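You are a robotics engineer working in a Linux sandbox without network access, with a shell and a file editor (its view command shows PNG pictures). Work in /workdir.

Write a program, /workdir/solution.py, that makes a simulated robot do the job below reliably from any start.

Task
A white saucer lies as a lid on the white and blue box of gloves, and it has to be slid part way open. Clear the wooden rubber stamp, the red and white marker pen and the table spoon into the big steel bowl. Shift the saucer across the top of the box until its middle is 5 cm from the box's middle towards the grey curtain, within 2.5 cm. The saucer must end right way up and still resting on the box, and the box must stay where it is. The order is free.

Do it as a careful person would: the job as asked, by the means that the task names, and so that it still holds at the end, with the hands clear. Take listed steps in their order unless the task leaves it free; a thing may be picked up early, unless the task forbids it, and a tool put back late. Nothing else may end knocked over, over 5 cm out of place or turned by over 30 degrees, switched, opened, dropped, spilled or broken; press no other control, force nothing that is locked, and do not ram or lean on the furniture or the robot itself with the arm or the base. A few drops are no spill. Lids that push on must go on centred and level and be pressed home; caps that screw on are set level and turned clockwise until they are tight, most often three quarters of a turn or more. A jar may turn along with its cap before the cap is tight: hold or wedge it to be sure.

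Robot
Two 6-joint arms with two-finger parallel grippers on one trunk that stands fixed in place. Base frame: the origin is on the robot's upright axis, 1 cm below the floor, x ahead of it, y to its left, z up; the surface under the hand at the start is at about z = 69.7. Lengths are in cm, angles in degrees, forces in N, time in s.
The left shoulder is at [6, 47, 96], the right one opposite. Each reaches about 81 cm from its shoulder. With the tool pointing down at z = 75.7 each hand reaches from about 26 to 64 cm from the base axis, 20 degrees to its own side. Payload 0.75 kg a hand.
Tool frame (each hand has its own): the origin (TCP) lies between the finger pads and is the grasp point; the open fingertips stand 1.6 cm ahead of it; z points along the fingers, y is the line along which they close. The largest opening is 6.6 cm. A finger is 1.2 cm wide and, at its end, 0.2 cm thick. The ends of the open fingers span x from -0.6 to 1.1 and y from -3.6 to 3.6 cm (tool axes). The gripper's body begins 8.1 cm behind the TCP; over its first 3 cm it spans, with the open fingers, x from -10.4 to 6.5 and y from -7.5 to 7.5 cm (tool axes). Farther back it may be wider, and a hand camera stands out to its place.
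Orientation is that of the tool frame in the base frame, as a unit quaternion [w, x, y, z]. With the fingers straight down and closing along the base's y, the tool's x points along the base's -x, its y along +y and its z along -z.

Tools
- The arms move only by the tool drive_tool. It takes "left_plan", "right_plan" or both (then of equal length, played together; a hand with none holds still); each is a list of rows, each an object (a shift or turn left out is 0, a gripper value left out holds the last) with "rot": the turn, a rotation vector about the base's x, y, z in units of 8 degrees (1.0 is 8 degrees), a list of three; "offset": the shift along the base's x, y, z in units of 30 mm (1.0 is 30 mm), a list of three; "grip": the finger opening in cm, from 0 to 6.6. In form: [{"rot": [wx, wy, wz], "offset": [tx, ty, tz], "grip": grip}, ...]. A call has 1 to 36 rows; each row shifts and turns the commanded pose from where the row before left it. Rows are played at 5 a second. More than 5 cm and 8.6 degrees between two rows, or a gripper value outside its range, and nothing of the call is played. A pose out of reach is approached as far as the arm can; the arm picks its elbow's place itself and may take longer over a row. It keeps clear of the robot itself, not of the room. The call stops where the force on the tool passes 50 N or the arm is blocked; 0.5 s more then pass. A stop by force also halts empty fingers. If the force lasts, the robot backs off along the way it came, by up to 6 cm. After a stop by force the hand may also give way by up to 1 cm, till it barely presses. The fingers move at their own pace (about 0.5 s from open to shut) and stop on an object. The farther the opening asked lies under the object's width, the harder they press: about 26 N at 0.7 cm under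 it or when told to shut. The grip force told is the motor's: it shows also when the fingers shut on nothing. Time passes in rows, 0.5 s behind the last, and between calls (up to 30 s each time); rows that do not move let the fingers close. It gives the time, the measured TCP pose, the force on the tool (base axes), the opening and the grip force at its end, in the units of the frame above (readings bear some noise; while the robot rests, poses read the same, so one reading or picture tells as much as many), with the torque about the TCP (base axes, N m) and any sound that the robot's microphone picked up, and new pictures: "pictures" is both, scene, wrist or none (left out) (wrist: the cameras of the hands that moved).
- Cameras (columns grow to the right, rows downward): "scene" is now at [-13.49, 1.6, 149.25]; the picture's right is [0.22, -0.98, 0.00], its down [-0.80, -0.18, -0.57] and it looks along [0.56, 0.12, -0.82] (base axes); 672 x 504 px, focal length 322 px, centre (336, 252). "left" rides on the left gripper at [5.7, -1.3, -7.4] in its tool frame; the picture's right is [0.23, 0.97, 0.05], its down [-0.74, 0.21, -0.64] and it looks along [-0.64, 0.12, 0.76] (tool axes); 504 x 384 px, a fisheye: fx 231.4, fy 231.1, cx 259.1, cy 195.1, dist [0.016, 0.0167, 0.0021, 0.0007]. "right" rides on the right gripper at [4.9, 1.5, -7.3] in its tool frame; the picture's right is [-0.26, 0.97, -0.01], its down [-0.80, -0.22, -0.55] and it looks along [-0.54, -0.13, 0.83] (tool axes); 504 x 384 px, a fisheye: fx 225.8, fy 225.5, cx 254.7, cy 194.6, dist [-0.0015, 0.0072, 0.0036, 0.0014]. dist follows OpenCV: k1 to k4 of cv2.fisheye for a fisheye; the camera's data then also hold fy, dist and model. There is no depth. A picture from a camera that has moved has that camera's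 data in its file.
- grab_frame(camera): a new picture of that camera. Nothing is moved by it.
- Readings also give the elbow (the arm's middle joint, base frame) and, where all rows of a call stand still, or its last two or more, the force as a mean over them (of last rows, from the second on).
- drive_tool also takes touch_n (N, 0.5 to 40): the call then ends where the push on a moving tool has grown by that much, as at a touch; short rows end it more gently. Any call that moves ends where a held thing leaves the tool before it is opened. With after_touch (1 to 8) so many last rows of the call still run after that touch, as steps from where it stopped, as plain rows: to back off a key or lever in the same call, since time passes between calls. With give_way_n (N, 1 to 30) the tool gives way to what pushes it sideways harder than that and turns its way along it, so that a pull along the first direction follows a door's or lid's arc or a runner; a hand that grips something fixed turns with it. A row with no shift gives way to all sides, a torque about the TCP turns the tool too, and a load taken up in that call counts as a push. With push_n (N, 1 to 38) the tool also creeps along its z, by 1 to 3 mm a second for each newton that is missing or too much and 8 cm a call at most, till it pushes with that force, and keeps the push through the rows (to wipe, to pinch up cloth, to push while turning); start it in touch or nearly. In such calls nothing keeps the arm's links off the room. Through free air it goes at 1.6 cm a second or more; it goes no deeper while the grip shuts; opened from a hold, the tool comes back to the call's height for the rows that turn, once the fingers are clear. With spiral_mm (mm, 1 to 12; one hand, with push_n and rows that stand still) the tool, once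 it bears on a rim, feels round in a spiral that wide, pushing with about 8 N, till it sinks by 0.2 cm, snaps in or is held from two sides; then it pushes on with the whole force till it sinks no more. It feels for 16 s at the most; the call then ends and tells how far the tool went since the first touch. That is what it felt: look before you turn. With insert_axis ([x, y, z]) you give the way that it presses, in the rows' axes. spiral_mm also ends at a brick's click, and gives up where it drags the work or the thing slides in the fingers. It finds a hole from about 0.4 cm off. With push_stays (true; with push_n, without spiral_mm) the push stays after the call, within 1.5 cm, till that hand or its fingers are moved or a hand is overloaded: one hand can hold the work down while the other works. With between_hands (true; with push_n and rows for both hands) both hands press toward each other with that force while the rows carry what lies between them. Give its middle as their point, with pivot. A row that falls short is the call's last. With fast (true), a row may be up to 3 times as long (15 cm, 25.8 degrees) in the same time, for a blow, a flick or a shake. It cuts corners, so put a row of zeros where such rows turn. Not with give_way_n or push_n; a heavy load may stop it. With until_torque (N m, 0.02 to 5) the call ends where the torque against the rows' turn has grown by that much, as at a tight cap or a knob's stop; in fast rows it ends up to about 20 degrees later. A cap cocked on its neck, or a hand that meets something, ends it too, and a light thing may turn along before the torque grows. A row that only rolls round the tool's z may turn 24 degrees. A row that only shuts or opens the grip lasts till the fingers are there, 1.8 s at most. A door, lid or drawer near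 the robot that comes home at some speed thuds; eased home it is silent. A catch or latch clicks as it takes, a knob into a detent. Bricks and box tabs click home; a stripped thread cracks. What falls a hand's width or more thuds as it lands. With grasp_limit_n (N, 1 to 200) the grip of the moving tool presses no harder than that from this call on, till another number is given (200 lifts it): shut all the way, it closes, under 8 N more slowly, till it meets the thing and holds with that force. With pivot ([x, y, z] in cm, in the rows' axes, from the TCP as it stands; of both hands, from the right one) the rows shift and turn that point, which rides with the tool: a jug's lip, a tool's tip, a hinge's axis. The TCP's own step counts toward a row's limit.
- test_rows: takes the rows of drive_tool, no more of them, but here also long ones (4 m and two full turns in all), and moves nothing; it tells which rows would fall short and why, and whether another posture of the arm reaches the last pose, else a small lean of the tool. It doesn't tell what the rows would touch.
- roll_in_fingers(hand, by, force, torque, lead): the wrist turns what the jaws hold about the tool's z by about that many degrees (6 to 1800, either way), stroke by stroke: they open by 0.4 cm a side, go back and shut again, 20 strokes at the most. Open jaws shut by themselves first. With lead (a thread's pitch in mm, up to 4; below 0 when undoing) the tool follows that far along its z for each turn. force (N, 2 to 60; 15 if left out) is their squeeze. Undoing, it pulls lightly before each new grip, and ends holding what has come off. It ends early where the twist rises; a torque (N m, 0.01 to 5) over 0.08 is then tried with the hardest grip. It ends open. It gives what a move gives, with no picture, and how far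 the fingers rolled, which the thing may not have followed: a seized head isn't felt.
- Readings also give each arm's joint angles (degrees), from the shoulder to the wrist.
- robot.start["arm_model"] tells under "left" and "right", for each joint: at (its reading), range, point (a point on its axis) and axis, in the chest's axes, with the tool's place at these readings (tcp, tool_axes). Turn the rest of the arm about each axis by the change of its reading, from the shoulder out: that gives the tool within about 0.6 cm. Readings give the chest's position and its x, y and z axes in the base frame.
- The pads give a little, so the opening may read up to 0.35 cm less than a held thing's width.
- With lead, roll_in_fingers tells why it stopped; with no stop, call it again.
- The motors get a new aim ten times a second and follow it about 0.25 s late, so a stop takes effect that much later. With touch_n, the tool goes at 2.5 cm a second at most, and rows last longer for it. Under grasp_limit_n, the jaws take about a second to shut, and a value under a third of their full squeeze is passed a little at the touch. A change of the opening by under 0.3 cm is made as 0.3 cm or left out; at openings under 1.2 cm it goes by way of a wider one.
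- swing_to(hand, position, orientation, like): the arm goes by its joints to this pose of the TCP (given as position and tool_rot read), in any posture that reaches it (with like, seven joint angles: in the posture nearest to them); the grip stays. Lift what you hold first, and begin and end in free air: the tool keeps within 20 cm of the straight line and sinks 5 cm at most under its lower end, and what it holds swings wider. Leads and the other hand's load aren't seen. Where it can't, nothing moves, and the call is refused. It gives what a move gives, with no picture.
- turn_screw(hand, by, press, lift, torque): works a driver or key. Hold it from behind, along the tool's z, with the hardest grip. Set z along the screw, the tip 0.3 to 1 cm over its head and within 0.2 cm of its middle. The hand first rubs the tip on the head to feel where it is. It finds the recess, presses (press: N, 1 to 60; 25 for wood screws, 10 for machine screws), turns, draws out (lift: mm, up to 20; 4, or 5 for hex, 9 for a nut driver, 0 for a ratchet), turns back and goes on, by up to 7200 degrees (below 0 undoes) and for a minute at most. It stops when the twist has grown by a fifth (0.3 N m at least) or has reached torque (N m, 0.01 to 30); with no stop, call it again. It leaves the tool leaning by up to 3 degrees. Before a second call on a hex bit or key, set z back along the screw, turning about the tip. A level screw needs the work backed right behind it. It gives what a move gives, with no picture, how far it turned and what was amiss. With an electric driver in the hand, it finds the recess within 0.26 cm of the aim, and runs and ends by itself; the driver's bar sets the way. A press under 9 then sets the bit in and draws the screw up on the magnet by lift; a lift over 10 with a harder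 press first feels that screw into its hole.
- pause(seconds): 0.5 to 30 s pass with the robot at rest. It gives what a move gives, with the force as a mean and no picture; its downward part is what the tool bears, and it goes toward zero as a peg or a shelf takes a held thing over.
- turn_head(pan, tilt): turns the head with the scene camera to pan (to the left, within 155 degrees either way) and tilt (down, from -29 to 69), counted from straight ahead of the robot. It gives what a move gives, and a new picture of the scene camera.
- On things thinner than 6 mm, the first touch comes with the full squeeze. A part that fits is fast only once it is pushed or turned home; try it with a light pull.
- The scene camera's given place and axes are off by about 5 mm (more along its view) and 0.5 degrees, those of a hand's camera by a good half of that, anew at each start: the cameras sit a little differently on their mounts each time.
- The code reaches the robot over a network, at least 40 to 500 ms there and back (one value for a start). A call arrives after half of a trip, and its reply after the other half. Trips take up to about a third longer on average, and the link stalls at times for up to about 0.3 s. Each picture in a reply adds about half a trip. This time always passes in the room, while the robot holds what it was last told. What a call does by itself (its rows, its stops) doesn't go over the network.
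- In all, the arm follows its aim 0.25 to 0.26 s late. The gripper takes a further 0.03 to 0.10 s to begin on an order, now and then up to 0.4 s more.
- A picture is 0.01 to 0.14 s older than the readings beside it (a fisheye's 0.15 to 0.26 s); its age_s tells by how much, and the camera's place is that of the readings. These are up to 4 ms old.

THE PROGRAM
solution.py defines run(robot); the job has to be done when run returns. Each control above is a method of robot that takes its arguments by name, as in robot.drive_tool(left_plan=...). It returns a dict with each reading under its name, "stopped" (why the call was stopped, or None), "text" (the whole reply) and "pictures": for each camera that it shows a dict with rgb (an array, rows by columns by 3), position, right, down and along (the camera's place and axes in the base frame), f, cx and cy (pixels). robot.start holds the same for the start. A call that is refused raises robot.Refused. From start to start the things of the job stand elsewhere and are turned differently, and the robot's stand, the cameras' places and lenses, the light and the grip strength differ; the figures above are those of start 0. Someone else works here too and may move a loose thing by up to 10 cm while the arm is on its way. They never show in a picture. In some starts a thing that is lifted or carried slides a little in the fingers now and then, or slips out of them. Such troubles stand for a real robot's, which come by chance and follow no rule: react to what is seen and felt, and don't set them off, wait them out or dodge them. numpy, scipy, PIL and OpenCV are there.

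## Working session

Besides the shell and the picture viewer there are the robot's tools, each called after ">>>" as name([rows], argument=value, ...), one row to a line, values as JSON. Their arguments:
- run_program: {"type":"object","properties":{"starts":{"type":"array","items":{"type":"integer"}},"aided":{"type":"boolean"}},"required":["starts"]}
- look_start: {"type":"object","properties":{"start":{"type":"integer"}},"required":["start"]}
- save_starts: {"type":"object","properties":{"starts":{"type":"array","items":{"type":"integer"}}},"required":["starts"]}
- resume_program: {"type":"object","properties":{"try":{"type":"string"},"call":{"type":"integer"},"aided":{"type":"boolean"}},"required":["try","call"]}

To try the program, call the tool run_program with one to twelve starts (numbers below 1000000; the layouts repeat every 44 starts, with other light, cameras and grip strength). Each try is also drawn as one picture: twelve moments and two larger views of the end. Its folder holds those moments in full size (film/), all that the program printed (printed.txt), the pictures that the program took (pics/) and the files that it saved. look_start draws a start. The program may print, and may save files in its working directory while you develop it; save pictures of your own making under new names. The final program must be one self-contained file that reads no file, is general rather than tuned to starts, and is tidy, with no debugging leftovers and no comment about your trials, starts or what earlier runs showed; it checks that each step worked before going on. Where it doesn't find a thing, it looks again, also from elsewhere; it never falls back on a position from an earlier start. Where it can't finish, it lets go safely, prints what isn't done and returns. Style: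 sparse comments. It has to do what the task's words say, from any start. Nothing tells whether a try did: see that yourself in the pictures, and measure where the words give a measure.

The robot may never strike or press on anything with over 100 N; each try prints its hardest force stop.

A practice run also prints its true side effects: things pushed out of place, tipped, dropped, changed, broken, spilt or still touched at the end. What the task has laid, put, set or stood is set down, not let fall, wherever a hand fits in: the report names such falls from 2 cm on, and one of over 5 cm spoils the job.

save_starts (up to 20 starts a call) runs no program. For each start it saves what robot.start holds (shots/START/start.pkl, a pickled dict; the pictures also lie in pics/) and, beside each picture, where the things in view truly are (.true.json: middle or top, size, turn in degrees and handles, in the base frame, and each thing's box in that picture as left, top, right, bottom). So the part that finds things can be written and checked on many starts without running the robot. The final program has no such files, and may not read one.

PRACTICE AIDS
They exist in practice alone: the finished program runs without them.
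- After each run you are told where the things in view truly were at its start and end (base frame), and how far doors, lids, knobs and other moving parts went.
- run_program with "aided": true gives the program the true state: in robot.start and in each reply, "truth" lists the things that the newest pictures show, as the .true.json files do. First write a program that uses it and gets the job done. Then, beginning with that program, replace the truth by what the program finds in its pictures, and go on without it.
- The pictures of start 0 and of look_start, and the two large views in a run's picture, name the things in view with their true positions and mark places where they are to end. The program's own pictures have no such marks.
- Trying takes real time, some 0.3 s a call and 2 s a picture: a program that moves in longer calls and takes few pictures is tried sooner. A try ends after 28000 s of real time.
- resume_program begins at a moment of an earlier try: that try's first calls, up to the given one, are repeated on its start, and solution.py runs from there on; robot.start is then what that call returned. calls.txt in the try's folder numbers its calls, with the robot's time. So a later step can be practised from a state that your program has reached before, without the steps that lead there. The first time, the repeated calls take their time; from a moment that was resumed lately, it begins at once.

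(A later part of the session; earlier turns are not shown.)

```bash
cd /workdir/dev; cat logger.py; cat build.sh final.sh; wc -l p*.py; ls ../runs | tail -20
```

```text
import pickle
_LOG=[]
def _fmt(a):
    if isinstance(a,Sighting): return f'<{a.model} {a.xy[0]:.1f},{a.xy[1]:.1f} z{a.z:.1f} y{a.yaw:.0f} s{a.score:.2f} m{a.match:.2f}>'
    if isinstance(a,(float,np.floating)): return f'{a:.2f}'
    return str(a)
def note(*a):
    _LOG.append(('note',{},tuple(_fmt(x) for x in a)))
    n=sum(1 for l in _LOG if l[0] not in('note','start'))
    open('notes.txt','a').write(f'{n} '+' '.join(_fmt(x) for x in a)+'\n')
_print=print
def print(*a): note('PRINT',*a)
class Logged:
    def __init__(self, robot):
        self._r=robot; self.start=robot.start; self.Refused=robot.Refused; _LOG.append(('start',{},robot.start))
    def __getattr__(self,n):
        f=getattr(self._r,n)
        def g(**k):
            r=f(**k); _LOG.append((n,k,r))
            for l in r['text'].split('\n'):
                if 'sound' in l or 'heard' in l: note('SOUND',l)
            if r['stopped'] and 'as much as was asked' not in r['stopped']: note('STOP',r['stopped'])
            return r
        return g
_run=run
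DROPS=True
def _drops(L):
    # development only: let each thing fall once after its first lift
    done=set();pick=Job.pick
    def dropping(self,name):
        hand,c=pick(self,name)
        if name not in done:
            done.add(name);note('PRINT','DROP')
            w=hand.held_width;hand.held_width=None
            hand.drive([{'grip':w+0.6},{},{},{}]);hand.held_width=w;hand.grip(0)
            if hand.held_width: note('PRINT','still held',hand.opening)
        return hand,c
    Job.pick=dropping
PROP=False
def _prop(L):
    # development only: leave the spoon leaning on the box, and do nothing but clear it
    done=[];pick=Job.pick
    def propping(self,name):
        yaw=self.seen[name].yaw;hand,c=pick(self,name)
        if not done:
            done.append(1);note('PRINT','DROP');rg=np.random.default_rng(int(L.start['pictures']['scene']['rgb'].sum()))
            d=heading(yaw)*rg.uniform(6.5,8)*rg.choice([-1,1]);p=hand.pose;p[:2]+=d;hand.follow(p);p[2]-=4;hand.follow(p)
            w=hand.held_width;hand.held_width=None
            hand.drive([{'grip':w+1.6},{},{},{}]);raise Trouble('it is not in the fingers')
        return hand,c
    Job.pick=propping
    job=Job(L);job.persist('survey',job.survey,3);job.reluctance={job.left:0,job.right:0}
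    print(job.persist('spoon',lambda:job.carry('spoon'),7))
def run(robot):
    np.set_printoptions(precision=2,suppress=True,linewidth=200)
    L=Logged(robot)
    if DROPS: _drops(L)
    try: (_prop if PROP else _run)(L)
    finally: pickle.dump(_LOG,open('log.pkl','wb'))
cd /workdir/dev; cat p1_vision.py p2_hand.py p3_job.py logger.py > ../solution.py; python3 -m py_compile ../solution.py
cd /workdir/dev; cat p1_vision.py p2_hand.py p3_job.py | grep -v '^ *note(' > ../solution.py; python3 -m py_compile ../solution.py; grep -c note ../solution.py
   305 p1_vision.py
   293 p1_vision_023.py
   297 p1_vision_027.py
   286 p2_hand.py
   243 p2_hand_017.py
   243 p2_hand_021.py
   252 p2_hand_023.py
   279 p2_hand_027.py
   953 p3_job.py
   685 p3_job_017.py
   720 p3_job_021.py
   729 p3_job_023.py
   881 p3_job_027.py
     9 pic.py
    31 probe_id.py
  6206 total
027_start65
027_start66
028_start109
028_start110
028_start153
028_start154
028_start47
028_start52
028_start57
028_start70
029_start109
029_start110
029_start153
029_start47
030_start44
030_start47
030_start49
030_start52
030_start54
030_start57
```

```bash
cd /workdir/dev; cat p3_job.py | head -420
```

```text
# ---------------------------------------------------------------- the job

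@dataclass
class Handling:
    width: float  # where it is held
    opening: float  # added to the width on the way in
    along: tuple  # least, best and greatest place for the fingers along its axis
    balls: np.ndarray  # its body as rows of (x, y, z, radius)
    height: float = 0  # at which it is held, if not with the fingertips on the surface
    pitch: float = 0


def balls(xs, z, radius, y=0.0):
    return np.stack(np.broadcast_arrays(np.asarray(xs, float), y, z, radius), -1)


HANDLING = {
    'marker': Handling(1.7, 1.2, (-4.3, 0, 4.3), balls(np.linspace(-5.8, 5.8, 9), 0.85, 0.85)),
    'spoon': Handling(0.7, 1.5, (-2.8, -2, 1.5),
                      np.r_[balls([-8.7, -6, -3, 0, 3, 8.6], [0.3, 0.4, 0.8, 1.2, 1.4, 0.9], 0.3),
                            balls([6], 0.9, 0.9), balls([6, 6], 1.0, 0.3, [-1.5, 1.5])]),
    'stamp': Handling(2.9, 3.0, (0, 0, 0),
                      np.r_[balls([0, 0], [KNOB_H, 3.4], [KNOB_R, 0.9]),
                            balls([-2.1, 0, 2.1], 0.9, 0.9, 0.6), balls([-2.1, 0, 2.1], 0.9, 0.9, -0.6)], KNOB_H),
    'fallen stamp': Handling(1.6, 3.2, (0, 0, 0),
                             np.r_[balls([2.25, -0.3], 1.45, [KNOB_R, 0.9]),
                                   balls([-2.5] * 3, 1.4, 1.4, [-1.6, 0, 1.6])]),
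}
HANDLING.update({form: Handling(0.7, 2.0, (-2.3, 0, 1.8), propped(HANDLING['spoon'].balls, pitch),
                                PROPPED_H + 0.4, pitch) for form, pitch in PROPPED.items()})
FORMS = {'stamp': ('stamp', 'fallen stamp'), 'marker': ('marker',), 'spoon': ('spoon',)}

# The gripper behind its fingers: their roots, the rail, the hand camera, its bracket and the wrist.
BODY = np.array([(x, y, -4.6) for x in (-2, 3.2) for y in (-3, 3)]
                + [(x, y, z) for x in (-2.2, 2.2) for y in (-7.5, -5, 5, 7.5) for z in (-7.3, -10.5)]
                + [(6.5, y, z) for y in (-2, 2) for z in (-6.6, -9)]
                + [(x, y, z) for x in (-5, -8, -11) for y in (-2.5, 2.5) for z in (-9.5, -14)]
                + [(x, y, z) for x, y in oval(3.2, 6) for z in (-14, -18, -22)])
# The same parts as blocks, by their undersides: middle x, half length, half width, z.
BLOCKS = np.array([(0.6, 2.6, 3, -4.6), (0, 2.2, 7.5, -7.3), (3, 3.5, 2, -6.6), (-5.5, 5.5, 2.5, -9.5)])
TRUNK = np.array([18.5, 60.0, 82.5])  # its upper front corner
LOOKOUTS = (-4, 0), (-16, 4), (-16, -16), (0, -16), (16, -4), (-16, 26), (0, 16), (0, 34), (16, 18)
SLIDE, RUN_UP, PUSH_OPENING = 5.0, 1.2, 5.0
SURE, CLEAR, CERTAIN = 0.55, 0.65, 0.75  # how well a model matches
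POOR, HOPELESS = 15, 55  # the costs from which a move is avoided, and not tried at all
RELEASE_GAP = 1.6


def optimum(cost, low, high, count=2400):
    """Minimise a cost that takes many candidates at once, by ever narrower sampling."""
    random = np.random.default_rng(0)
    low, high = np.array(low, float), np.array(high, float)
    trials = random.uniform(low, high, (count, len(low)))
    for spread in (0.1, 0.06, 0.04, 0.02, 0.01):
        kept = trials[np.argsort(cost(trials))[:count // 60]]
        moved = random.normal(np.repeat(kept, 15, 0), spread * (high - low))
        trials = np.r_[kept, np.clip(moved, low, high)]
    costs = cost(trials)
    return trials[costs.argmin()], costs.min()


def lack(value, wanted):
    return np.maximum(wanted - value, 0) ** 2


def corner_distance(*outside):
    outside = np.stack(np.broadcast_arrays(*outside), -1)
    return norm(outside.clip(0)) + outside.max(-1).clip(None, 0)


def posed(xy, z, yaw, lean_along, lean_across):
    """Poses whose lean is given along and across their own heading."""
    along, across = heading(yaw), heading(yaw + 90)
    return np.stack(np.broadcast_arrays(*xy.T, z, yaw, *(lean_along * along + lean_across * across)), -1)


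class Job:
    def __init__(self, robot):
        self.robot, self.reply = robot, robot.start
        self.left, self.right = Hand(self, 'left'), Hand(self, 'right')
        self.table, self.scale = FLOOR + TABLE_H, 1.0
        # The table's own axes: from where the box first stood, x runs along it to the curtain.
        self.origin, self.facing, self.table_edge = None, 0.0, -40.0
        self.bad_spots = []  # where no free table was met
        self.scene_shift = np.zeros(3)
        self.seen = {}  # a loose thing that has gone out of sight stays here, with a match of zero
        self.released = {}  # what was let go in the bowl, as balls around the bowl's axis
        self.doubted = None  # a thing let go from fingers that may have been empty
        self.astray = set()  # what has had a mishap, and may lie anywhere and anyhow
        self.reluctance = {}  # grows with each try of a hand at a thing
        self.overview, self.looked_at, self.upset = None, None, False
        self.saucer_place, self.pushes = None, 0

    def best_hand(self, cost, low, high):
        plans = [(hand, *optimum(lambda c: cost(hand, c), low, high)) for hand in (self.right, self.left)]
        return min(plans, key=lambda plan: plan[2])

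    def nearest_hand(self, xy):
        return self.left if xy[1] > 0 else self.right

    @property
    def placer(self):
        return self.nearest_hand(self.seen['bowl'].xy)

    # ------------------------------------------------------------ where things are

    @property
    def box_top(self):
        return self.table + BOX[2] * self.scale

    def scene(self):
        view = View(self.robot.grab_frame(camera='scene')['pictures']['scene'], self.scene_shift)
        for hand in (self.left, self.right):
            upper_arm = np.array([hand.shoulder, hand.reading('elbow')])
            if ((upper_arm - view.position) @ view.axes[:, 2] > 20).all():
                view.hide(skin(upper_arm, [4, 8]))
        return view

    def look_at(self, hand, xy, z, distance):
        lean = hand.within_reach(posed(xy, z + 10, 0, 0, 0))[4:]
        over = backed(np.r_[xy, z, 0.45 * bearing(xy - hand.shoulder[:2]), lean], distance)
        self.approach(hand, over, over)
        return hand.view()

    def from_table(self, xy):
        return self.origin + turned(xy, self.facing)

    def in_area(self, xy, low, high):
        local = turned(xy - self.origin, -self.facing)
        return ((local > low) & (local < high)).all(-1)

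    def table_room(self, xy):
        """How far places lie inside the table's near edge and clear of the trunk."""
        trunk = np.maximum(xy[..., 0] - TRUNK[0], np.abs(xy[..., 1]) - TRUNK[1])
        edge = (xy - self.origin) @ heading(self.facing) - self.table_edge
        return np.min([trunk, edge, *(norm(xy - spot) - 4 for spot in self.bad_spots)], 0)

    def workable(self, xy, reach):
        near = norm(np.abs(xy) - self.left.shoulder[:2]) < reach
        return near & (np.abs(xy) > TRUNK[:2]).any(-1) & self.in_area(xy, (self.table_edge - 2, -28), (24, 46))

    def on_box(self, xy, margin=0.0):
        box = self.seen['box']
        return (np.abs(turned(xy - box.xy, -box.yaw)) < BOX[:2] * self.scale / 2 + margin).all(-1)

    def near(self, name, xy, radius):
        return norm(xy - self.seen[name].xy) < radius * self.scale

    def in_bowl(self, thing):
        return self.near('bowl', thing.xy, 7.5) and thing.z > self.table

    def update(self, view, name, reach, turn=0):
        found = view.find(self.seen[name], self.scale, reach, turn)
        if found.match >= SURE:
            self.seen[name] = found
        note('update', found)
        return found.match >= SURE

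    def find_bowl(self, view, centre, reach, allowed=None):
        """Its apparent size gives the workplace's scale, and with it a first guess of the table's height."""
        self.scale = 1.02
        for reach, step, spread in ((reach, 0.4, span(0.17, 0.012)), (3, 0.1, span(0.04, 0.002))):
            scales = self.scale + spread
            bowls = view.scan('bowl', centre, reach, step, [(FLOOR + TABLE_H * s, s, 0) for s in scales], allowed)
            centre = best_of(bowls).xy
            self.scale = np.average(scales, weights=[lack(best_of(bowls).score - b.score, 0.06) for b in bowls])
        self.table = FLOOR + TABLE_H * self.scale
        return centre

    def find_fixtures(self, view, bowl_xy):
        bowl = view.find(Sighting('bowl', bowl_xy, self.table), self.scale, 8)
        guess = Sighting('box', bowl.xy, self.table, bearing(bowl.xy - view.position[:2]))
        box = view.find(guess, self.scale, 40, 80, lambda xy: np.abs(norm(xy - bowl.xy) - 28) < 13)
        self.origin, self.facing = box.xy, box.yaw
        self.seen = {'bowl': bowl, 'box': box,
                     'saucer': view.find(Sighting('saucer', box.xy, self.box_top), self.scale, 8),
                     'tub': view.find(Sighting('tub', self.from_table([10, -24]), self.table, bearing(view.axes[:, 2])),
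                                      self.scale, 24, 0, lambda xy: self.in_area(xy, (-12, -38), (32, -12)))}
        note('survey', self.scale, self.table, *self.seen.values())
        return min(box.match + 0.1, self.seen['saucer'].match, bowl.match) >= SURE

    def find_table_edge(self, view):
        """It shows as a dark band parallel to the box's end, unless the trunk hides it."""
        along = np.arange(-7, -40, -0.25)
        xy = self.from_table(np.stack(np.meshgrid(along, np.arange(-30, 46), indexing='ij'), -1))
        light = view.brightness(np.insert(xy, 2, self.table, -1))
        over_trunk = xy + (view.position[:2] - xy) * (TRUNK[2] - self.table) / (view.position[2] - self.table)
        light[(np.abs(over_trunk) < TRUNK[:2] + 1.5).all(-1)] = np.nan
        steps = [np.nanmedian(row) if np.isfinite(row).sum() > 15 else 0 for row in light[:-6] - light[6:]]
        self.table_edge = max([self.table_edge, *along[4:-2][np.array(steps) > max(0.2, 0.6 * max(steps))]])
        note('edge', max(steps), self.table_edge)

    def face(self, pan):
        for hand in (self.left, self.right):
            hand.make_way(pan)
        self.reply = self.robot.turn_head(pan=float(pan), tilt=55)
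        return self.scene()

    def first_look(self):
        """Look about for the bowl, until one is found that has the box and the saucer beside it."""
        def untried(xy):
            return norm(xy[..., None, :] - tried).min(-1) > 12

        tried = [np.zeros(2)]
        for pan in self.robot.start['head pan, tilt'][0] + np.array([0, -20, 20, -50, 50]):
            centre = np.array([52, 63 * np.tan(np.radians(np.clip(pan, -50, 50)))])
            bowl_xy = self.find_bowl(self.face(pan), centre, (28, 48), untried)
            view = self.face(bearing(bowl_xy - [-13, 12]))
            if self.find_fixtures(view, self.find_bowl(view, bowl_xy, 16)):
                return view
            tried.append(bowl_xy)
        raise Trouble('the bowl, the box and the saucer are not all in view')

    def feel_table(self):
        def pose(c):
            return posed(self.from_table(c[..., :2]), self.table, self.facing + c[..., 2], 0, 0)

        def cost(hand, c):
            poses = pose(c)
            return (self.awkwardness(hand, poses) + 0.2 * lack(self.finger_room(poses, 0), 7)
                    + lack(self.table_room(poses[:, :2]), 5.5) + 0.1 * norm(c[:, :2]))

        hand, spot, _ = self.best_hand(cost, (-26, -20, -60), (6, 28, 60))
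        goal = pose(spot)
        hand.grip(1.3)
        self.bad_spots.append(goal[:2])
        self.travel(hand, goal + 3 * UP)
        felt, height = hand.lower(goal - 4 * UP), hand.tip[2]
        note('table', hand.side, spot, height - self.table)
        hand.nudge(5 * UP[:3])
        hand.grip(OPEN)
        if not felt or height - self.table > 2.4:
            raise Trouble('the table was not felt where it should be')
        self.bad_spots.pop()
        return height

    def survey(self):
        """Measure the workplace, and line the head camera up with a hand's."""
        view = self.first_look()
        self.find_table_edge(view)
        self.find_things(view)
        felt = self.feel_table()
        self.scale *= np.sqrt((view.position[2] - felt) / (view.position[2] - self.table))
        self.table = felt
        self.find_fixtures(view, self.seen['bowl'].xy)
        self.find_things(view)
        saucer = self.seen['saucer']
        close = self.look_at(self.nearest_hand(saucer.xy), saucer.xy, saucer.z, 14).find(saucer, self.scale, 6)
        note('shift', close, close.xy - saucer.xy)
        if close.match >= SURE:
            trust = 0.6 + 0.2 * ramp(norm(saucer.xy - view.position[:2]), 70, 100)
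            self.scene_shift[:2] = trust * (close.xy - saucer.xy)
        return True

    def search(self, view, name, centre, reach):
        """The best sighting of a loose thing on any surface that could bear it and that the camera can see."""
        def sight_line(xy, height):
            return xy + (view.position[:2] - xy) * height * self.scale / (view.position[2] - self.table)

        def on_saucer(xy):
            return self.near('saucer', xy, 4)

        def on_table(xy):
            hidden = [self.near('bowl', sight_line(xy, h), r) for r, h in zip(BOWL_R, BOWL_H)]
            hidden += [self.near('tub', sight_line(xy, h), TUB_FOOT_R) for h in (0, TUB_H / 2, TUB_H)]
            hidden += [self.on_box(xy), self.on_box(sight_line(xy, BOX[2] - 1))]
            return self.workable(xy, 76) & ~np.any(hidden, 0)

        surfaces = [(self.table, on_table), (self.box_top, lambda xy: self.on_box(xy, 1) & ~on_saucer(xy)),
                    (self.box_top + (0.6 if name == 'stamp' else 1.3) * self.scale, on_saucer)]
        if name != 'spoon':
            surfaces.append((self.table + (0.4 if name == 'stamp' else 2.4), lambda xy: self.near('bowl', xy, 6)))
        options = [(form, *surface) for surface in surfaces for form in FORMS[name]]
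        if name == 'spoon' and name in self.astray:
            options += [(form, self.table, lambda xy: self.on_box(xy, 5.5) & ~self.on_box(xy, -1)) for form in PROPPED]
        grid = centre + np.stack(np.meshgrid(*(span(r, 0.5) for r in np.broadcast_to(reach, 2))), -1)
        found = []
        for form, z, allowed in options:
            area = grid[allowed(grid)]
            if len(area):
                guess, turn = Sighting(form, (area.min(0) + area.max(0)) / 2, z), 90 if form == 'stamp' else 180
                found.append(view.find(guess, self.scale, np.ptp(area, axis=0) / 2, turn, allowed))
        note('search', *found)
        found = [f for f in found if min(f.score, f.match) >= SURE + 0.04 * (name == 'spoon')]
        return max(found, key=lambda thing: self.credit(view, thing), default=None)

    def credit(self, view, thing):
        """A sighting's score, less if nothing could rest that way, and more if the head camera agrees with it."""
        body = thing.points(HANDLING[thing.model].balls * self.scale)
        low = body[:, 2] < self.box_top - 2.5
        credit = thing.score - 0.15 * self.on_box(body[low, :2], -1.5).any()
        if thing.model in PROPPED:
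            credit -= 0.04 if self.on_box(body[~low, :2], 1).any() else 0.2
        if view is not self.overview:
            credit += 0.7 * self.overview.find(thing, self.scale, 1.6, 5).score
        return credit

    def look_around(self):
        self.park()
        if self.looked_at is self.reply:
            return
        self.looked_at, view = self.reply, self.scene()
        self.update(view, 'bowl', 14)
        self.update(view, 'box', 12, 20)
        self.update(view, 'saucer', 12)
        self.find_things(view)

    def find_things(self, view):
        self.overview = view
        for name in FORMS:
            found = self.search(view, name, self.origin, 50)
            weak = not found or (found.match < CERTAIN and not self.in_bowl(found))
            if weak and name in self.released:
                self.seen.pop(name, None)
            elif found:
                self.seen[name] = replace(found, match=SURE) if weak and name in self.astray else found
            elif name in self.seen:
                self.seen[name] = replace(self.seen[name], match=0)

    def locate(self, name, enough):
        """Unless the head camera has seen a thing well enough, look all over the table with the hands' cameras."""
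        spots = self.from_table(LOOKOUTS)
        if name in self.seen:
            spots = np.r_[[self.seen[name].xy], spots]
        for xy in spots[self.workable(spots, 72)]:
            known = self.seen.get(name)
            if known and known.match > enough:
                break
            found = self.search(self.look_at(self.nearest_hand(xy), xy, self.table, 24), name, xy, 16)
            if found and not (known and known.match > found.match):
                self.seen[name] = found

    # ------------------------------------------------------------ keeping clear

    def distance(self, points, skip=(), inside=False):
        """From points, outside or inside the bowl, to the nearest obstacle other than the table."""
        xy, s = points[..., :2], self.scale
        z = points[..., 2] - self.table
        far = [corner_distance(*np.moveaxis(np.abs(points) - TRUNK, -1, 0))]
        for name, thing in self.seen.items():
            if name in skip:
                continue
            r = norm(xy - thing.xy)
            if name == 'box':
                side = np.abs(turned(xy - thing.xy, -thing.yaw)) - BOX[:2] * s / 2
                far.append(corner_distance(side[..., 0], side[..., 1], z - BOX[2] * s))
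            elif name == 'saucer':
                far.append(corner_distance(r - SAUCER_R * s, np.abs(z - (BOX[2] + SAUCER_H - 0.5) * s) - 0.5))
            elif name == 'tub':
                wall = r - np.interp(z / s, [0, TUB_H], [TUB_FOOT_R, TUB_R]) * s
                far.append(corner_distance(wall, z - TUB_H * s) - 1.5)
            elif name == 'bowl':
                wall = 0.8 * (r - np.interp(z / s, BOWL_H, BOWL_R) * s)
                far.append(corner_distance(np.where(inside, -wall, wall), z - BOWL_H[-1] * s))
            else:
                body = HANDLING[thing.model].balls * s
                far += [norm(points - centre) - radius for centre, radius in zip(thing.points(body), body[:, 3])]
        for name in self.released.keys() - self.seen.keys():
            far += [norm(points - [*self.seen['bowl'].xy, 0] - ball[:3]) - ball[3] for ball in self.released[name]]
        return np.min(far, 0)

    def rim_room(self, poses):
        rim = self.seen['bowl'].points(np.insert(oval(BOWL_R[-1], 36), 2, BOWL_H[-1], 1) * self.scale)
        x, y, z = np.moveaxis((rim - poses[:, None, :3]) @ tool_axes(poses) + TIP, -1, 0)[..., None]
        middle, length, width, underside = BLOCKS.T
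        return corner_distance(np.abs(x - middle) - length, np.abs(y) - width, z - underside).min((1, 2))

    def crowding(self, hand, poses):
        """A cost for how near the gripper's body and the forearm come to anything, and the wrist to its limits."""
        body = placed(poses, BODY)
        wall = np.interp((poses[:, 2:3] - self.table) / self.scale, BOWL_H, BOWL_R)
        inside = self.near('bowl', poses[:, None, :2], np.maximum(wall, 9))
        far = self.distance(body, inside=inside & self.near('bowl', body[..., :2], BOWL_R[-1]))
        far = np.minimum(far, body[..., 2] - self.table)
        if inside.any():
            far = np.where(inside, np.minimum(far, self.rim_room(poses)[:, None]), far)
        joints = hand.joints(poses)
        elbow, wrist, _ = hand.links(joints)
        far = np.minimum(far.min(-1), self.distance(np.linspace(wrist, elbow, 9)).min(0) - 3)
        roll = np.abs([joints[:, 5], hand.roll(poses)]).max(0)
        limits = lack(joints[:, 4], 20) + lack(-joints[:, 4], -115) + 0.5 * lack(-roll, -155)
        return 0.25 * lack(far, 3.7) + lack(far, 2.3) + 8 * lack(far, 1.6) + 0.1 * limits

    def awkwardness(self, hand, poses):
        """Crowding, and the lack of reach to spare for feeling the way down."""
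        return self.crowding(hand, poses) + 3.5 * lack(-np.maximum(*hand.overreach(poses - 1.3 * UP)), 0.9)

    def finger_room(self, poses, opening, skip=()):
        return self.distance(placed(poses, np.concatenate([finger(opening, 1), finger(opening, -1)], -2)), skip).min(-1)

    def load_room(self, hand, poses, skip=()):
        return (self.distance(placed(poses, hand.load[:, :3]), skip) - hand.load[:, 3]).min(-1)

    def descent_room(self, hand, poses, skip=()):
        """For the load on its way down, and for the fingers on their way down and up again."""
        rooms = [self.load_room(hand, poses + rise * UP, skip) for rise in (0, 3, 6.5)]
        opening = 2 * hand.load[:, 3].max() + RELEASE_GAP
        rooms += [self.finger_room(poses + rise * UP, opening, skip) for rise in (0, 5)]
        return np.min(rooms, 0)

    def travel(self, hand, goal):
        """Go up, across and down to a pose, no higher than the obstacles demand."""
        if goal is not hand.rest:
            self.park(self.left if hand is self.right else self.right)
        here, goal = hand.pose, hand.unwound(goal)
        routes = []
        for z in min(here[2], goal[2]) + np.arange(0, 36, 2.5):
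            start, end = (pose + UP * max(z - pose[2], 0) for pose in (here, goal))
            for via in (None, (30, -10), (30, 5), (40, -3)):
                middle = [] if via is None else [np.r_[via, (start[2:] + end[2:]) / 2]]
                routes.append([start, *middle, end, goal])

        def cost(route):
            poses = hand.path(route, 2.0)
            room = self.finger_room(poses, hand.opening)
            if hand.held_width:
                room = np.minimum(room, self.load_room(hand, poses))
            aside = np.abs((poses[:, :2] - self.from_table([0, 8])) @ heading(self.facing + 90))
```

```bash
cd /workdir/dev; sed -n 420,953p p3_job.py
```

```text
            aside = np.abs((poses[:, :2] - self.from_table([0, 8])) @ heading(self.facing + 90))
            low = lack(poses[:, 2] - self.table, 22 * ramp(aside, 15, 30))
            return (self.crowding(hand, poses) + lack(room, 3.5) + 0.02 * low + 0.15).sum()

        hand.follow(*min(routes, key=cost))

    def park(self, *hands):
        for hand in hands or (self.left, self.right):
            if not hand.at_rest:
                self.travel(hand, hand.rest)

    def headroom(self, hand, poses):
        return sum(self.crowding(hand, hand.within_reach(poses + rise * UP)) for rise in (5, 10))

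    def approach(self, hand, pose, target):
        """Travel to about a pose, to where there is room to go on to a target."""
        def cost(shifts):
            poses = pose + np.pad(shifts, ((0, 0), (0, 3)))
            onward = sum(self.crowding(hand, hand.within_reach(poses + k * (target - poses))) for k in (0, 0.4))
            return onward + self.headroom(hand, poses) + 0.1 * norm(shifts) ** 2

        shift, _ = optimum(cost, (-5, -5, -2), (5, 5, 2), 400)
        note('approach', shift)
        self.travel(hand, pose + np.r_[shift, 0, 0, 0])

    # ------------------------------------------------------------ picking up

    # A choice is (along, turn, lean_along, lean_across, skew). Where room is short, a rod that lies
    # on the table is taken askew, and the closing fingers turn it.

    def grasp_opening(self, thing, choice):
        how = HANDLING[thing.model]
        cos, sin = heading(choice[..., 4])
        return np.minimum((how.width * self.scale + how.opening + 1.7 * np.abs(sin)) / cos, OPEN)

    def grasp_pose(self, thing, choice):
        along, turn, lean_along, lean_across, skew = np.moveaxis(choice, -1, 0)
        how = HANDLING[thing.model]
        xy = thing.xy + np.multiply.outer(along * self.scale, heading(thing.yaw))
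        yaw = thing.yaw + (turn if thing.model == 'stamp' else 180 * np.round(turn / 180) + skew)
        if how.height:
            z = thing.z + (how.height + np.tan(np.radians(how.pitch)) * along) * self.scale
            return backed(posed(xy, z, yaw, lean_along, lean_across), -1.7)
        lower_corner = (self.grasp_opening(thing, choice) / 2 * np.abs(heading(lean_across)[1])
                        + 0.6 * np.abs(heading(lean_along)[1]))
        return posed(xy, thing.z + lower_corner, yaw, lean_along, lean_across)

    def gripped(self, thing, choice):
        """A thing's balls as they lie once the fingers have closed."""
        x, y, z, radius = (HANDLING[thing.model].balls * self.scale).T
        along = choice[..., :1] * self.scale
        (cos, sin), axis = heading(thing.yaw + choice[..., 4:]), heading(thing.yaw)
        return np.stack(np.broadcast_arrays(thing.xy[0] + along * axis[0] + (x - along) * cos - y * sin,
                                            thing.xy[1] + along * axis[1] + (x - along) * sin + y * cos,
                                            thing.z + z, radius), -1)

    def grasp_cost(self, hand, name, thing, choices):
        along, turn, lean_along, lean_across, skew = choices.T
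        how, reverse = HANDLING[thing.model], np.abs(turn) > 90
        poses, body = self.grasp_pose(thing, choices), self.gripped(thing, choices)
        skip = [name] + [n for n, top in (('box', self.table + 3), ('saucer', self.box_top + 0.2)) if thing.z > top]
        room = self.finger_room(poses, self.grasp_opening(thing, choices), skip)
        turning_room = (self.distance(body[..., :3], skip) - body[..., 3]).min(-1)
        tipping = ('saucer' in skip) * lack(-norm(poses[:, :2] - self.seen['saucer'].xy), -1.5)
        seen_end_on = bool(how.pitch) * lack(np.where(reverse, -how.pitch, how.pitch) + lean_along, -25)
        return (self.awkwardness(hand, poses) + 0.3 * self.headroom(hand, poses) + tipping + 0.03 * seen_end_on
                + 6 * lack(room, 0.8) + 0.08 * (along - how.along[1]) ** 2
                + (lean_along / 14) ** 2 + (lean_across / (12 if thing.model == 'stamp' else 7)) ** 2
                + np.abs(skew) / 12 * (1 + 3 * lack(turning_room, 1)) + (skew / 40) ** 2
                + 0.5 * (thing.model == 'spoon') * reverse + 0.02 * lack(-np.abs(hand.roll(poses)), -143))

    def model_load(self, hand, thing, choice, pose):
        body, axes = self.gripped(thing, choice), tool_axes(pose)
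        hand.load = np.c_[(body[:, :3] - pose[:3]) @ axes + TIP, body[:, 3]]
        hand.load_up = axes[2]

    def grasp_choice(self, hand, name, thing, along=None, lean=None):
        how = HANDLING[thing.model]
        alongs, leans = how.along if along is None else [along], (-38, 38) if lean is None else [lean]
        skew = 45 if not how.height and thing.z < self.table + 1 else 0
        return optimum(lambda c: self.grasp_cost(hand, name, thing, c),
                       (alongs[0], -180, leans[0], -30, -skew), (alongs[-1], 180, leans[-1], 30, skew))

    def grasp_and_onward(self, hand, name, **fixed):
        """A choice, its cost, and that of putting the load down afterwards."""
        thing = self.seen[name]
        choice, cost = self.grasp_choice(hand, name, thing, **fixed)
        if cost > HOPELESS:
            return choice, np.inf, np.inf
        self.model_load(hand, thing, choice, self.grasp_pose(thing, choice))
        if hand is self.placer:
            return choice, cost, self.bowl_spot(hand, name)[1]
        _, _, onward = self.plan_handover(hand, name, choice)
        return choice, cost, onward if onward < HOPELESS else np.inf

    def plan_grasp(self, name):
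        """Choose a hand and a grasp; what the hand far from the bowl takes is laid down for the other."""
        plans = []
        for hand in (self.left, self.right):
            ways = [self.grasp_and_onward(hand, name)]
            if hand is self.placer and norm(self.seen['bowl'].xy - hand.shoulder[:2]) > REACH + 2:
                # Only a leaning hand reaches a far bowl, and the grasp may have to share that lean.
                ways += [self.grasp_and_onward(hand, name, lean=lean) for lean in (-22, -14, 14, 22, 30, 38)]
            elif name != 'stamp' and hand is not self.placer and ways[0][2] > POOR:
                alongs = HANDLING[self.seen[name].model].along
                ways += [self.grasp_and_onward(hand, name, along=along, lean=0) for along in alongs]
            note('grasps', hand.side[0], np.array([way[1:] for way in ways]).round(1).tolist())
            choice, cost, onward = min(ways, key=lambda way: way[1] + 0.5 * way[2])
            handing_over = 0 if hand is self.placer else 2.2 + 0.5 * onward
            plans.append((cost + handing_over + self.reluctance[hand], hand, choice))
        cost, hand, choice = min(plans, key=lambda plan: plan[0])
        note('plan', name, hand.side[0], choice.round(1), cost)
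        if cost == np.inf:
            raise NoWay('no hand has room to take it')
        self.reluctance[hand] += 1 if hand is self.placer else 5
        return hand, choice

    def aim(self, hand, name, choice):
        """Bring the open fingers over a thing by the hand's camera; tell whether it still lay as planned."""
        thing = self.seen[name]
        grasp = self.grasp_pose(thing, choice)
        self.approach(hand, backed(grasp, 13), grasp)
        view = hand.view()
        found = view.find(thing, self.scale, 3.5, 20)
        note('far', found)
        if found.match < CLEAR or (name in self.astray and found.match < CERTAIN):
            found = self.search(view, name, thing.xy, 13) or found
            if found.match < (SURE - 0.1 if thing.match > CLEAR else SURE):
                raise Trouble('it is no longer there')
            moved = norm(found.xy - thing.xy) > 3.5 or abs(wrap(found.yaw - thing.yaw)) > 20
            if moved and found.score < CLEAR:
                raise Trouble('it is no longer there')
            if moved or (found.model, found.z) != (thing.model, thing.z):
                self.seen[name] = found
                return None
            found.yaw = thing.yaw + wrap(found.yaw - thing.yaw)
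        least = min(SURE, found.match - 0.1)
        hovers = (4.8 if HANDLING[found.model].height else 3.6 + 3.3 * abs(heading(choice[3])[1])) + np.arange(7)
        rooms = [self.finger_room(backed(self.grasp_pose(found, choice), h), OPEN, (name,)) for h in hovers]
        hover = hovers[np.minimum(rooms, 1.2).argmax()]
        for _ in range(4):
            grasp = self.grasp_pose(found, choice)
            hand.settle(backed(grasp, hover), 0.5)
            last, found = found, hand.view().find(found, self.scale, 2.4, 10, stretch=0.075)
            note('near', found, hand.tip, hover)
            if found.match < least:
                raise Trouble('it is no longer there')
            off = np.abs(turned(found.xy - last.xy, -grasp[3]))
            if off[0] < 1.5 and off[1] < 0.8 and abs(found.yaw - last.yaw) < 6:
                break
        return found, hover

    def pick(self, name):
        for _ in range(3):
            hand, choice = self.plan_grasp(name)
            aimed = self.aim(hand, name, choice)
            if aimed:
                break
        else:
            raise Trouble('it does not stay in one place')
        thing, hover = aimed
        self.seen[name] = thing
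        grasp = self.grasp_pose(thing, choice)
        hand.grip(self.grasp_opening(thing, choice))
        hand.settle(backed(grasp, hover - 0.7), 0.25)
        hand.settle(backed(grasp, 1.9))
        if HANDLING[thing.model].height:
            hand.settle(grasp, 0.25)
        else:
            hand.lower(backed(grasp, -2))
            above = hand.tip[2] - grasp[2]
            note('down', above, hand.tip - grasp[:3], grasp)
            if above > 1.0:
                raise Trouble('the fingers met something on the way down')
            thing = replace(thing, z=thing.z + above)
            if name == 'spoon' and self.on_box(thing.xy):
                hand.unweight()  # fingers that bear on the box drag it as they close
        hand.grip(0)
        note('grip', hand.opening, hand.reading('finger_force'), hand.tip - grasp[:3])
        width = HANDLING[thing.model].width * self.scale
        if name != 'spoon' and hand.opening < 0.65 * width:
            hand.grip(self.grasp_opening(thing, choice))
            raise Trouble('the fingers have no firm hold of it')
        self.model_load(hand, thing, choice, hand.pose)
        hand.held_width = width
        hand.check_hold()
        del self.seen[name]
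        self.lift(hand)
        note('lifted', hand.opening)
        if hand.opening < SHUT:
            hand.nudge(10 * UP[:3], pace=1.5)
            if self.scene().find(thing, self.scale, 3, 50).match > CLEAR:
                hand.held_width = None
                raise Trouble('the fingers missed it')
        return hand, choice

    def lift(self, hand):
        """Raise the load, drawing it out from under whatever hangs over it."""
        def cost(shifts):
            aside = hand.pose + np.pad(shifts, ((0, 0), (0, 4)))
            levels = [hand.within_reach(aside + rise * UP) for rise in (5, 8, 11)]
            return 0.1 * norm(shifts) ** 2 + sum(self.crowding(hand, poses) + 3 * lack(self.load_room(hand, poses), 1.5)
                                                 for poses in levels)

        shift, _ = optimum(cost, (-8, -8), (8, 8), 400)
        note('lift', shift)
        hand.nudge(np.r_[shift, 5], pace=1.0)

    # ------------------------------------------------------------ putting down

    def resting(self, hand, poses, floor):
        """The poses at the height at which the load meets a floor, given as a function of xy."""
        points = placed(poses, hand.load[:, :3])
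        rise = floor(points[..., :2]) + hand.load[:, 3] - points[..., 2]
        return poses + UP * rise.max(-1)[..., None]

    def tilting(self, hand, poses):
        """A cost for how far the load leans from the way it lay; a tall one may lean least."""
        up = np.degrees(tool_axes(poses)[:, 2] - hand.load_up)
        return (norm(up) / 3) ** 2 if hand.load_is_tall else (up[:, 0] / 15) ** 2 + (up[:, 1] / 14) ** 2

    def let_go(self, hand):
        """Open a little, draw the fingers out, and open them fully above everything low."""
        hand.held_width = None
        gaps = 0.4, 0.8, 1.2, RELEASE_GAP, RELEASE_GAP
        hand.drive([{'grip': float(min(OPEN, hand.opening + gap))} for gap in gaps])
        hand.follow(backed(hand.pose, 6), pace=1.0)
        hand.nudge(UP[:3] * max(0, self.table + BOWL_H[-1] * self.scale + 4 - hand.tip[2]))
        hand.grip(OPEN)

    def sunk(self, hand, poses):
        """A lying load swivels in the fingers until they meet the table themselves."""
        return poses if hand.load_is_tall else poses - UP * (poses[..., 2:3] - self.table - 0.5).clip(0)

    def table_spot(self, hand, skip=()):
        """A pose, and its cost, that sets the load on free table within reach of the hand near the bowl."""
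        def pose(c):
            poses = posed(self.from_table(c[..., :2]), 0, *np.moveaxis(c[..., 2:], -1, 0))
            return self.resting(hand, poses, lambda xy: self.table)

        def cost(c):
            poses = self.sunk(hand, pose(c))
            retakes = []
            for turn in (0, 180):
                retake = self.placer.within_reach(poses * [1, 1, 1, 1, 0, 0] + [0, 0, 0, turn, 0, 0], 1.0)
                retakes.append(self.awkwardness(self.placer, retake) + (norm(retake[:, 4:]) / 10) ** 2)
            edge = self.table_room(placed(poses, hand.load[:, :3])[..., :2]).min(-1)
            room = np.minimum(self.descent_room(hand, poses, skip), self.finger_room(poses + 3 * UP, OPEN, skip) + 1)
            return (self.awkwardness(hand, poses) + np.min(retakes, 0) + 6 * lack(room, 3) + 0.08 * lack(room, 7)
                    + 4 * lack(edge, 3.5) + 0.03 * lack(edge, 10) + 4 * self.tilting(hand, poses)
                    + 1e-5 * (hand.roll(poses) - hand.roll(hand.pose)) ** 2)

        choice, total = optimum(cost, (max(self.table_edge, -28), -14, -180, -30, -30), (8, 30, 180, 30, 30), 6000)
        return pose(choice), total

    def put_on_table(self, hand, goal):
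        note('relay', goal, self.descent_room(hand, goal[None])[0])
        try:
            self.travel(hand, goal + 5 * UP)
            hand.settle(goal + 2 * UP, 0.5)
            if not hand.lower(self.sunk(hand, goal) - 4 * UP):
                raise Trouble('the table was not felt where it should be')
        except Trouble:
            if hand.held_width:
                self.bad_spots.append(goal[:2])
            raise
        self.let_go(hand)

    def box_spot(self, hand, name, choice, side):
        """A pose, and its cost, that lays a rod across the box's near end."""
        box = self.seen['box']
        xy = box.xy - (BOX[0] / 2 - 2.1) * self.scale * heading(box.yaw)
        laid = Sighting(name, xy, self.box_top, box.yaw + side)

        def cost(c):
            room = self.load_room(hand, self.grasp_pose(laid, c), ('box', 'saucer', name))
            return self.grasp_cost(hand, name, laid, c) + 200 * lack(room, 1.5) + ((c[:, 2] - choice[2]) / 3) ** 2

        best, total = optimum(cost, (*choice[:2], -38, -30, 0), (*choice[:2], 38, 30, 0), 600)
        return self.grasp_pose(laid, best), total + self.grasp_choice(self.placer, name, laid)[1]

    def plan_handover(self, hand, name, choice):
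        """How, where and at what cost the load is laid down for the other hand."""
        plans = [(self.put_on_table, *self.table_spot(hand, (name,)))]
        if plans[0][2] > POOR and (name == 'marker' or (name == 'spoon' and name in self.astray)):
            plans += [(self.put_on_box, *self.box_spot(hand, name, choice, side)) for side in (-90, 90)]
        return min(plans, key=lambda plan: plan[2])

    def put_on_box(self, hand, goal):
        self.travel(hand, goal + 8 * UP)
        hand.settle(goal + 4 * UP, 0.5)
        saucer = hand.view().find(self.seen['saucer'], self.scale, 3)
        note('box relay', goal, saucer, self.seen['saucer'])
        if saucer.match < SURE - 0.1:
            raise Trouble('the saucer is no longer there')
        goal[:2] += saucer.xy - self.seen['saucer'].xy
        hand.settle(goal + 2 * UP, 0.2)
        if not hand.lower(goal - 2.5 * UP):
            raise Trouble("the box's top was not felt where it should be")
        self.let_go(hand)

    def bowl_spot(self, hand, name):
        """A pose, and its cost, that sets the load low in the bowl, or as near to that as the arm reaches."""
        bowl = self.seen['bowl']

        def pose(c):
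            poses = posed(bowl.xy + c[..., :2], 0, *np.moveaxis(c[..., 2:], -1, 0))
            return self.resting(hand, poses, lambda xy: self.table + self.scale * np.interp(
                (norm(xy - bowl.xy) + 0.3) / self.scale, BOWL_R, BOWL_H))

        def cost(c):
            poses = pose(c)
            fall = hand.shortfall(poses)
            poses[:, 2] += fall
            points = placed(poses, hand.load[:, :3])
            room = self.descent_room(hand, poses, ('bowl', name))
            sinking = points[..., 2].mean(-1) - self.table - (4.4 if name == 'spoon' else 2.3) * self.scale
            out, across = hand.overreach(poses - 1.3 * UP)
            stretch = hand.arm(poses)[0]
            reach = np.minimum(3.5 * lack(-out, 0.9), 2) + 3.5 * lack(-across, 0.9) + 50 * lack(-stretch, -REACH)
            return (self.crowding(hand, poses) + reach + 1.5 * sinking + lack(-sinking, -3) + fall * (1 + fall)
                    + self.tilting(hand, poses) + 3 * lack(room, 1.0) + 0.4 * lack(room, 2.2)
                    + 3 * lack(-norm(points[..., :2] - bowl.xy).max(-1), -BOWL_R[3] * self.scale)
                    + 3 * lack(-norm(c[:, :2]), -8 * self.scale)
                    + 0.3 * (name == 'stamp') * norm(points[..., :2].mean(1) - bowl.xy - [1.3, 0]) ** 2
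                    + 1e-5 * (hand.roll(poses) - hand.roll(hand.pose)) ** 2)

        plans = [optimum(cost, (-8, -8, yaw, -38, -30), (8, 8, yaw + 90, 38, 30), 1500) for yaw in range(0, 360, 90)]
        choice, total = min(plans, key=lambda plan: plan[1])
        return pose(choice), total

    def bowl_watch(self):
        """A test for whether the bowl has since given way: hardly any of its rim then looks as it does now."""
        def rim_profiles():
            light = self.scene().brightness(np.insert(xy, 2, self.table + BOWL_H[-1] * self.scale, -1))
            return light - light.mean(1, keepdims=True)

        def yields():
            change = norm(rim_profiles() - before) / (norm(before) + 0.1)
            note('rim', np.percentile(change, [10, 20, 30, 40]))
            return np.percentile(change, 20) > 0.33

        xy = self.seen['bowl'].xy + oval(1, 48)[:, None] * (BOWL_R[-1] * self.scale + span(2, 0.2))[:, None]
        before = rim_profiles()
        return yields

    def put_in_bowl(self, hand, name):
        rim = self.table + BOWL_H[-1] * self.scale
        for _ in range(3):
            goal, _ = self.bowl_spot(hand, name)
            note('bowl plan', goal[:2] - self.seen['bowl'].xy, goal, _, hand.shortfall(goal))
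            self.travel(hand, backed(np.r_[self.seen['bowl'].xy - 3 * heading(goal[3]), rim, goal[3:]], 11))
            bowl = hand.view().find(self.seen['bowl'], self.scale, 14)
            note('bowl far', bowl)
            if bowl.match < SURE - 0.1:
                bowl = self.scene().find(self.seen['bowl'], self.scale, 14)
                if bowl.match < SURE - 0.1:
                    raise Trouble('the bowl is not in view')
            if norm(bowl.xy - self.seen['bowl'].xy) < 4:
                break
            self.move_bowl(bowl)
        shift = (bowl.xy - self.seen['bowl'].xy) / 2
        creep = 6 if name == 'spoon' else 2.5  # the spoon may have swung down in the fingers
        hand.settle(np.r_[goal[:2] + shift, goal[2] + max(5, creep + 1.5), goal[3:]], 0.7)
        floor = hand.view().find(Sighting('bowl floor', self.seen['bowl'].xy + shift, self.table), self.scale, 1.6)
        note('bowl near', floor)
        if floor.match >= SURE - 0.1:
            shift = floor.xy - self.seen['bowl'].xy
        body = np.c_[placed(goal, hand.load[:, :3]) - [*self.seen['bowl'].xy, 0], hand.load[:, 3]]
        goal[:2] += shift
        end = goal + UP * (-1 if name == 'stamp' else 0.5)
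        hand.settle(goal + UP * max(creep, hand.shortfall(goal) + 1), 0.3)
        hand.lower(end + UP * hand.shortfall(end), self.bowl_watch())
        self.released[name] = body
        self.astray.discard(name)
        self.doubted = name if hand.opening < SHUT else None
        self.let_go(hand)

    def move_bowl(self, bowl):
        for name in FORMS:
            if name in self.seen and self.in_bowl(self.seen[name]):
                self.seen[name] = replace(self.seen[name], xy=self.seen[name].xy + bowl.xy - self.seen['bowl'].xy)
        self.seen['bowl'] = bowl

    def free_hands(self):
        """Set down what is held, and get the hands up and open."""
        for hand in (self.left, self.right):
            if not hand.at_rest:
                drawn = backed(hand.pose, 5)
                hand.follow(drawn, drawn + UP * max(0, self.table + 18 * self.scale - drawn[2]), pace=1.5)
            if hand.held_width:
                self.put_on_table(hand, self.table_spot(hand)[0])
            elif hand.opening < OPEN - 0.2:
                hand.grip(OPEN)

    def retire(self):
        self.free_hands()
        self.park()
        return True

    def is_cleared(self, name):
        """What was let go in the bowl may lie hidden there, but must not be seen anywhere else."""
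        self.look_around()
        if name not in self.released:
            self.locate(name, CLEAR)
        elif name == self.doubted:
            self.locate(name, CERTAIN)
            self.doubted = None
        thing = self.seen.get(name)
        if thing and thing.match > CERTAIN and not self.in_bowl(thing):
            self.released.pop(name, None)
        if not (thing and thing.match) and name not in self.released:
            raise Trouble('it is nowhere to be seen')
        return name in self.released or self.in_bowl(thing)

    def persist(self, subject, step, tries):
        """Repeat a step until it reports its aim reached, recovering from mishaps on the way."""
        for _ in range(tries):
            try:
                if self.upset:
                    self.free_hands()
                    self.upset = False
                if step():
                    return True
            except (Trouble, self.robot.Refused) as trouble:
                print(f'{subject}: {trouble}')
                self.upset = True
                self.astray.add(subject)
                if isinstance(trouble, NoWay):
                    break
        return False

    def carry(self, name):
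        """Bring a thing one stage nearer to the bowl; tell whether it was there already."""
        if self.is_cleared(name):
            return True
        hand, choice = self.pick(name)
        if hand is self.placer:
            self.put_in_bowl(hand, name)
        else:
            put_down, goal, _ = self.plan_handover(hand, name, choice)
            put_down(hand, goal)
        return False

    def clear(self, name):
        self.reluctance = {self.left: 0, self.right: 0}
        return self.persist(name, lambda: self.carry(name), 7)

    # ------------------------------------------------------------ the saucer

    # A choice is (turn, lean_along, lean_across, bearing). Both open fingers push the rim,
    # which keeps the saucer on its line.

    def push_pose(self, choice, centre, gone=-RUN_UP):
        turn, lean_along, lean_across, course = np.moveaxis(choice, -1, 0)
        contact = np.sqrt((SAUCER_R * self.scale) ** 2 - (PUSH_OPENING / 2 + 0.1) ** 2) + 0.85
        poses = posed(centre + (heading(course) * (gone - contact)).T, self.box_top + SAUCER_H * self.scale,
                      course + 180 * np.round(turn / 180), lean_along, lean_across)
        return backed(poses, 0.7 - SAUCER_H * self.scale)

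    def plan_push(self, way):
        def cost(hand, c):
            length, miss = norm(way) * heading(c[:, 3] - bearing(way))
            start, end = self.push_pose(c, self.seen['saucer'].xy), self.push_pose(c, self.seen['saucer'].xy, length)
            back = -(start[:, 4:] * heading(c[:, 3]).T).sum(1)
            room = np.min([self.finger_room(p, OPEN, ('box', 'saucer')) for p in (start + 4 * UP, start, end)], 0)
            return (self.awkwardness(hand, start) + self.awkwardness(hand, end) + 0.3 * self.headroom(hand, end)
                    + 3 * lack(room, 2.5) + 3 * miss ** 2 + ((back - 8) / 12) ** 2 + (c[:, 2] / 4) ** 2)

        return self.best_hand(cost, (-180, -35, -15, bearing(way) - 50), (180, 35, 15, bearing(way) + 50))

    def push_saucer(self, hand, choice, length):
        saucer = self.seen['saucer']
        planned = self.push_pose(choice, saucer.xy)
        self.travel(hand, planned + 9 * UP)
        hand.settle(planned + 4 * UP, 0.5)
        close = hand.view().find(saucer, self.scale, 3)
        note('saucer near', close)
        if close.match < SURE - 0.1:
            raise Trouble('the saucer is no longer there')
        hand.grip(PUSH_OPENING)
        start, above = self.push_pose(choice, close.xy), 0
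        hand.settle(start + 1.5 * UP, 0.3)
        if self.on_box(planned[:2], -1.0):
            felt = hand.lower(start + (self.box_top - 2.3 - start[2]) * UP)
            above = hand.tip[2] - self.box_top
            if not felt or above > 1.3:
                raise Trouble("the box's top was not felt where it should be")
        hand.settle(start + above * UP, 0.2)
        for gone in np.linspace(-RUN_UP, length, int(length + RUN_UP) + 2)[1:]:
            hand.follow(self.push_pose(choice, close.xy, gone) + above * UP, pace=0.5)
        hand.nudge(np.r_[-1.5 * heading(choice[3]), 1.5], pace=0.7)
        hand.nudge(7 * UP[:3])
        hand.grip(OPEN)

    def place_saucer(self):
        """Push the saucer towards its place; tell whether it was there already."""
        self.look_around()
        way = self.saucer_place - self.seen['saucer'].xy
        note('way', way)
        if norm(way) < min(1.0 + 0.25 * self.pushes, 1.9):
            return True
        hand, choice, cost = self.plan_push(way)
        note('push plan', hand.side, choice, cost, way)
        if norm(way) < 1.9 and cost > 3:
            return True
        if cost > HOPELESS:
            raise NoWay('no hand has room to push it')
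        self.pushes += 1
        self.push_saucer(hand, choice, way @ heading(choice[3]))
        return False

    def slide_saucer(self):
        """Its place lies along the box, away from the robot, towards the curtain."""
        if any(self.on_box(self.seen[name].xy, 1) for name in FORMS if name in self.seen and name not in self.released):
            print('saucer: loose things on the box are in its way')
            return False
        if not self.pushes:
            self.saucer_place = self.seen['box'].xy + SLIDE * heading(self.seen['box'].yaw)
        return self.persist('saucer', self.place_saucer, 5)


def run(robot):
    job = Job(robot)
    undone = ['nothing was cleared', 'the saucer was not slid']
    if job.persist('survey', job.survey, 3):
        # Each round checks the one before, and makes good what it finds amiss.
        for _ in range(3):
            undone = [f'the {name} is not in the bowl' for name in FORMS if not job.clear(name)]
            if not job.slide_saucer():
                undone.append('the saucer is not in its place')
    if not job.persist('parking', job.retire, 3):
        undone.append('the hands are not clear')
    print(f"Not done: {'; '.join(undone)}." if undone else 'Done.')
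```

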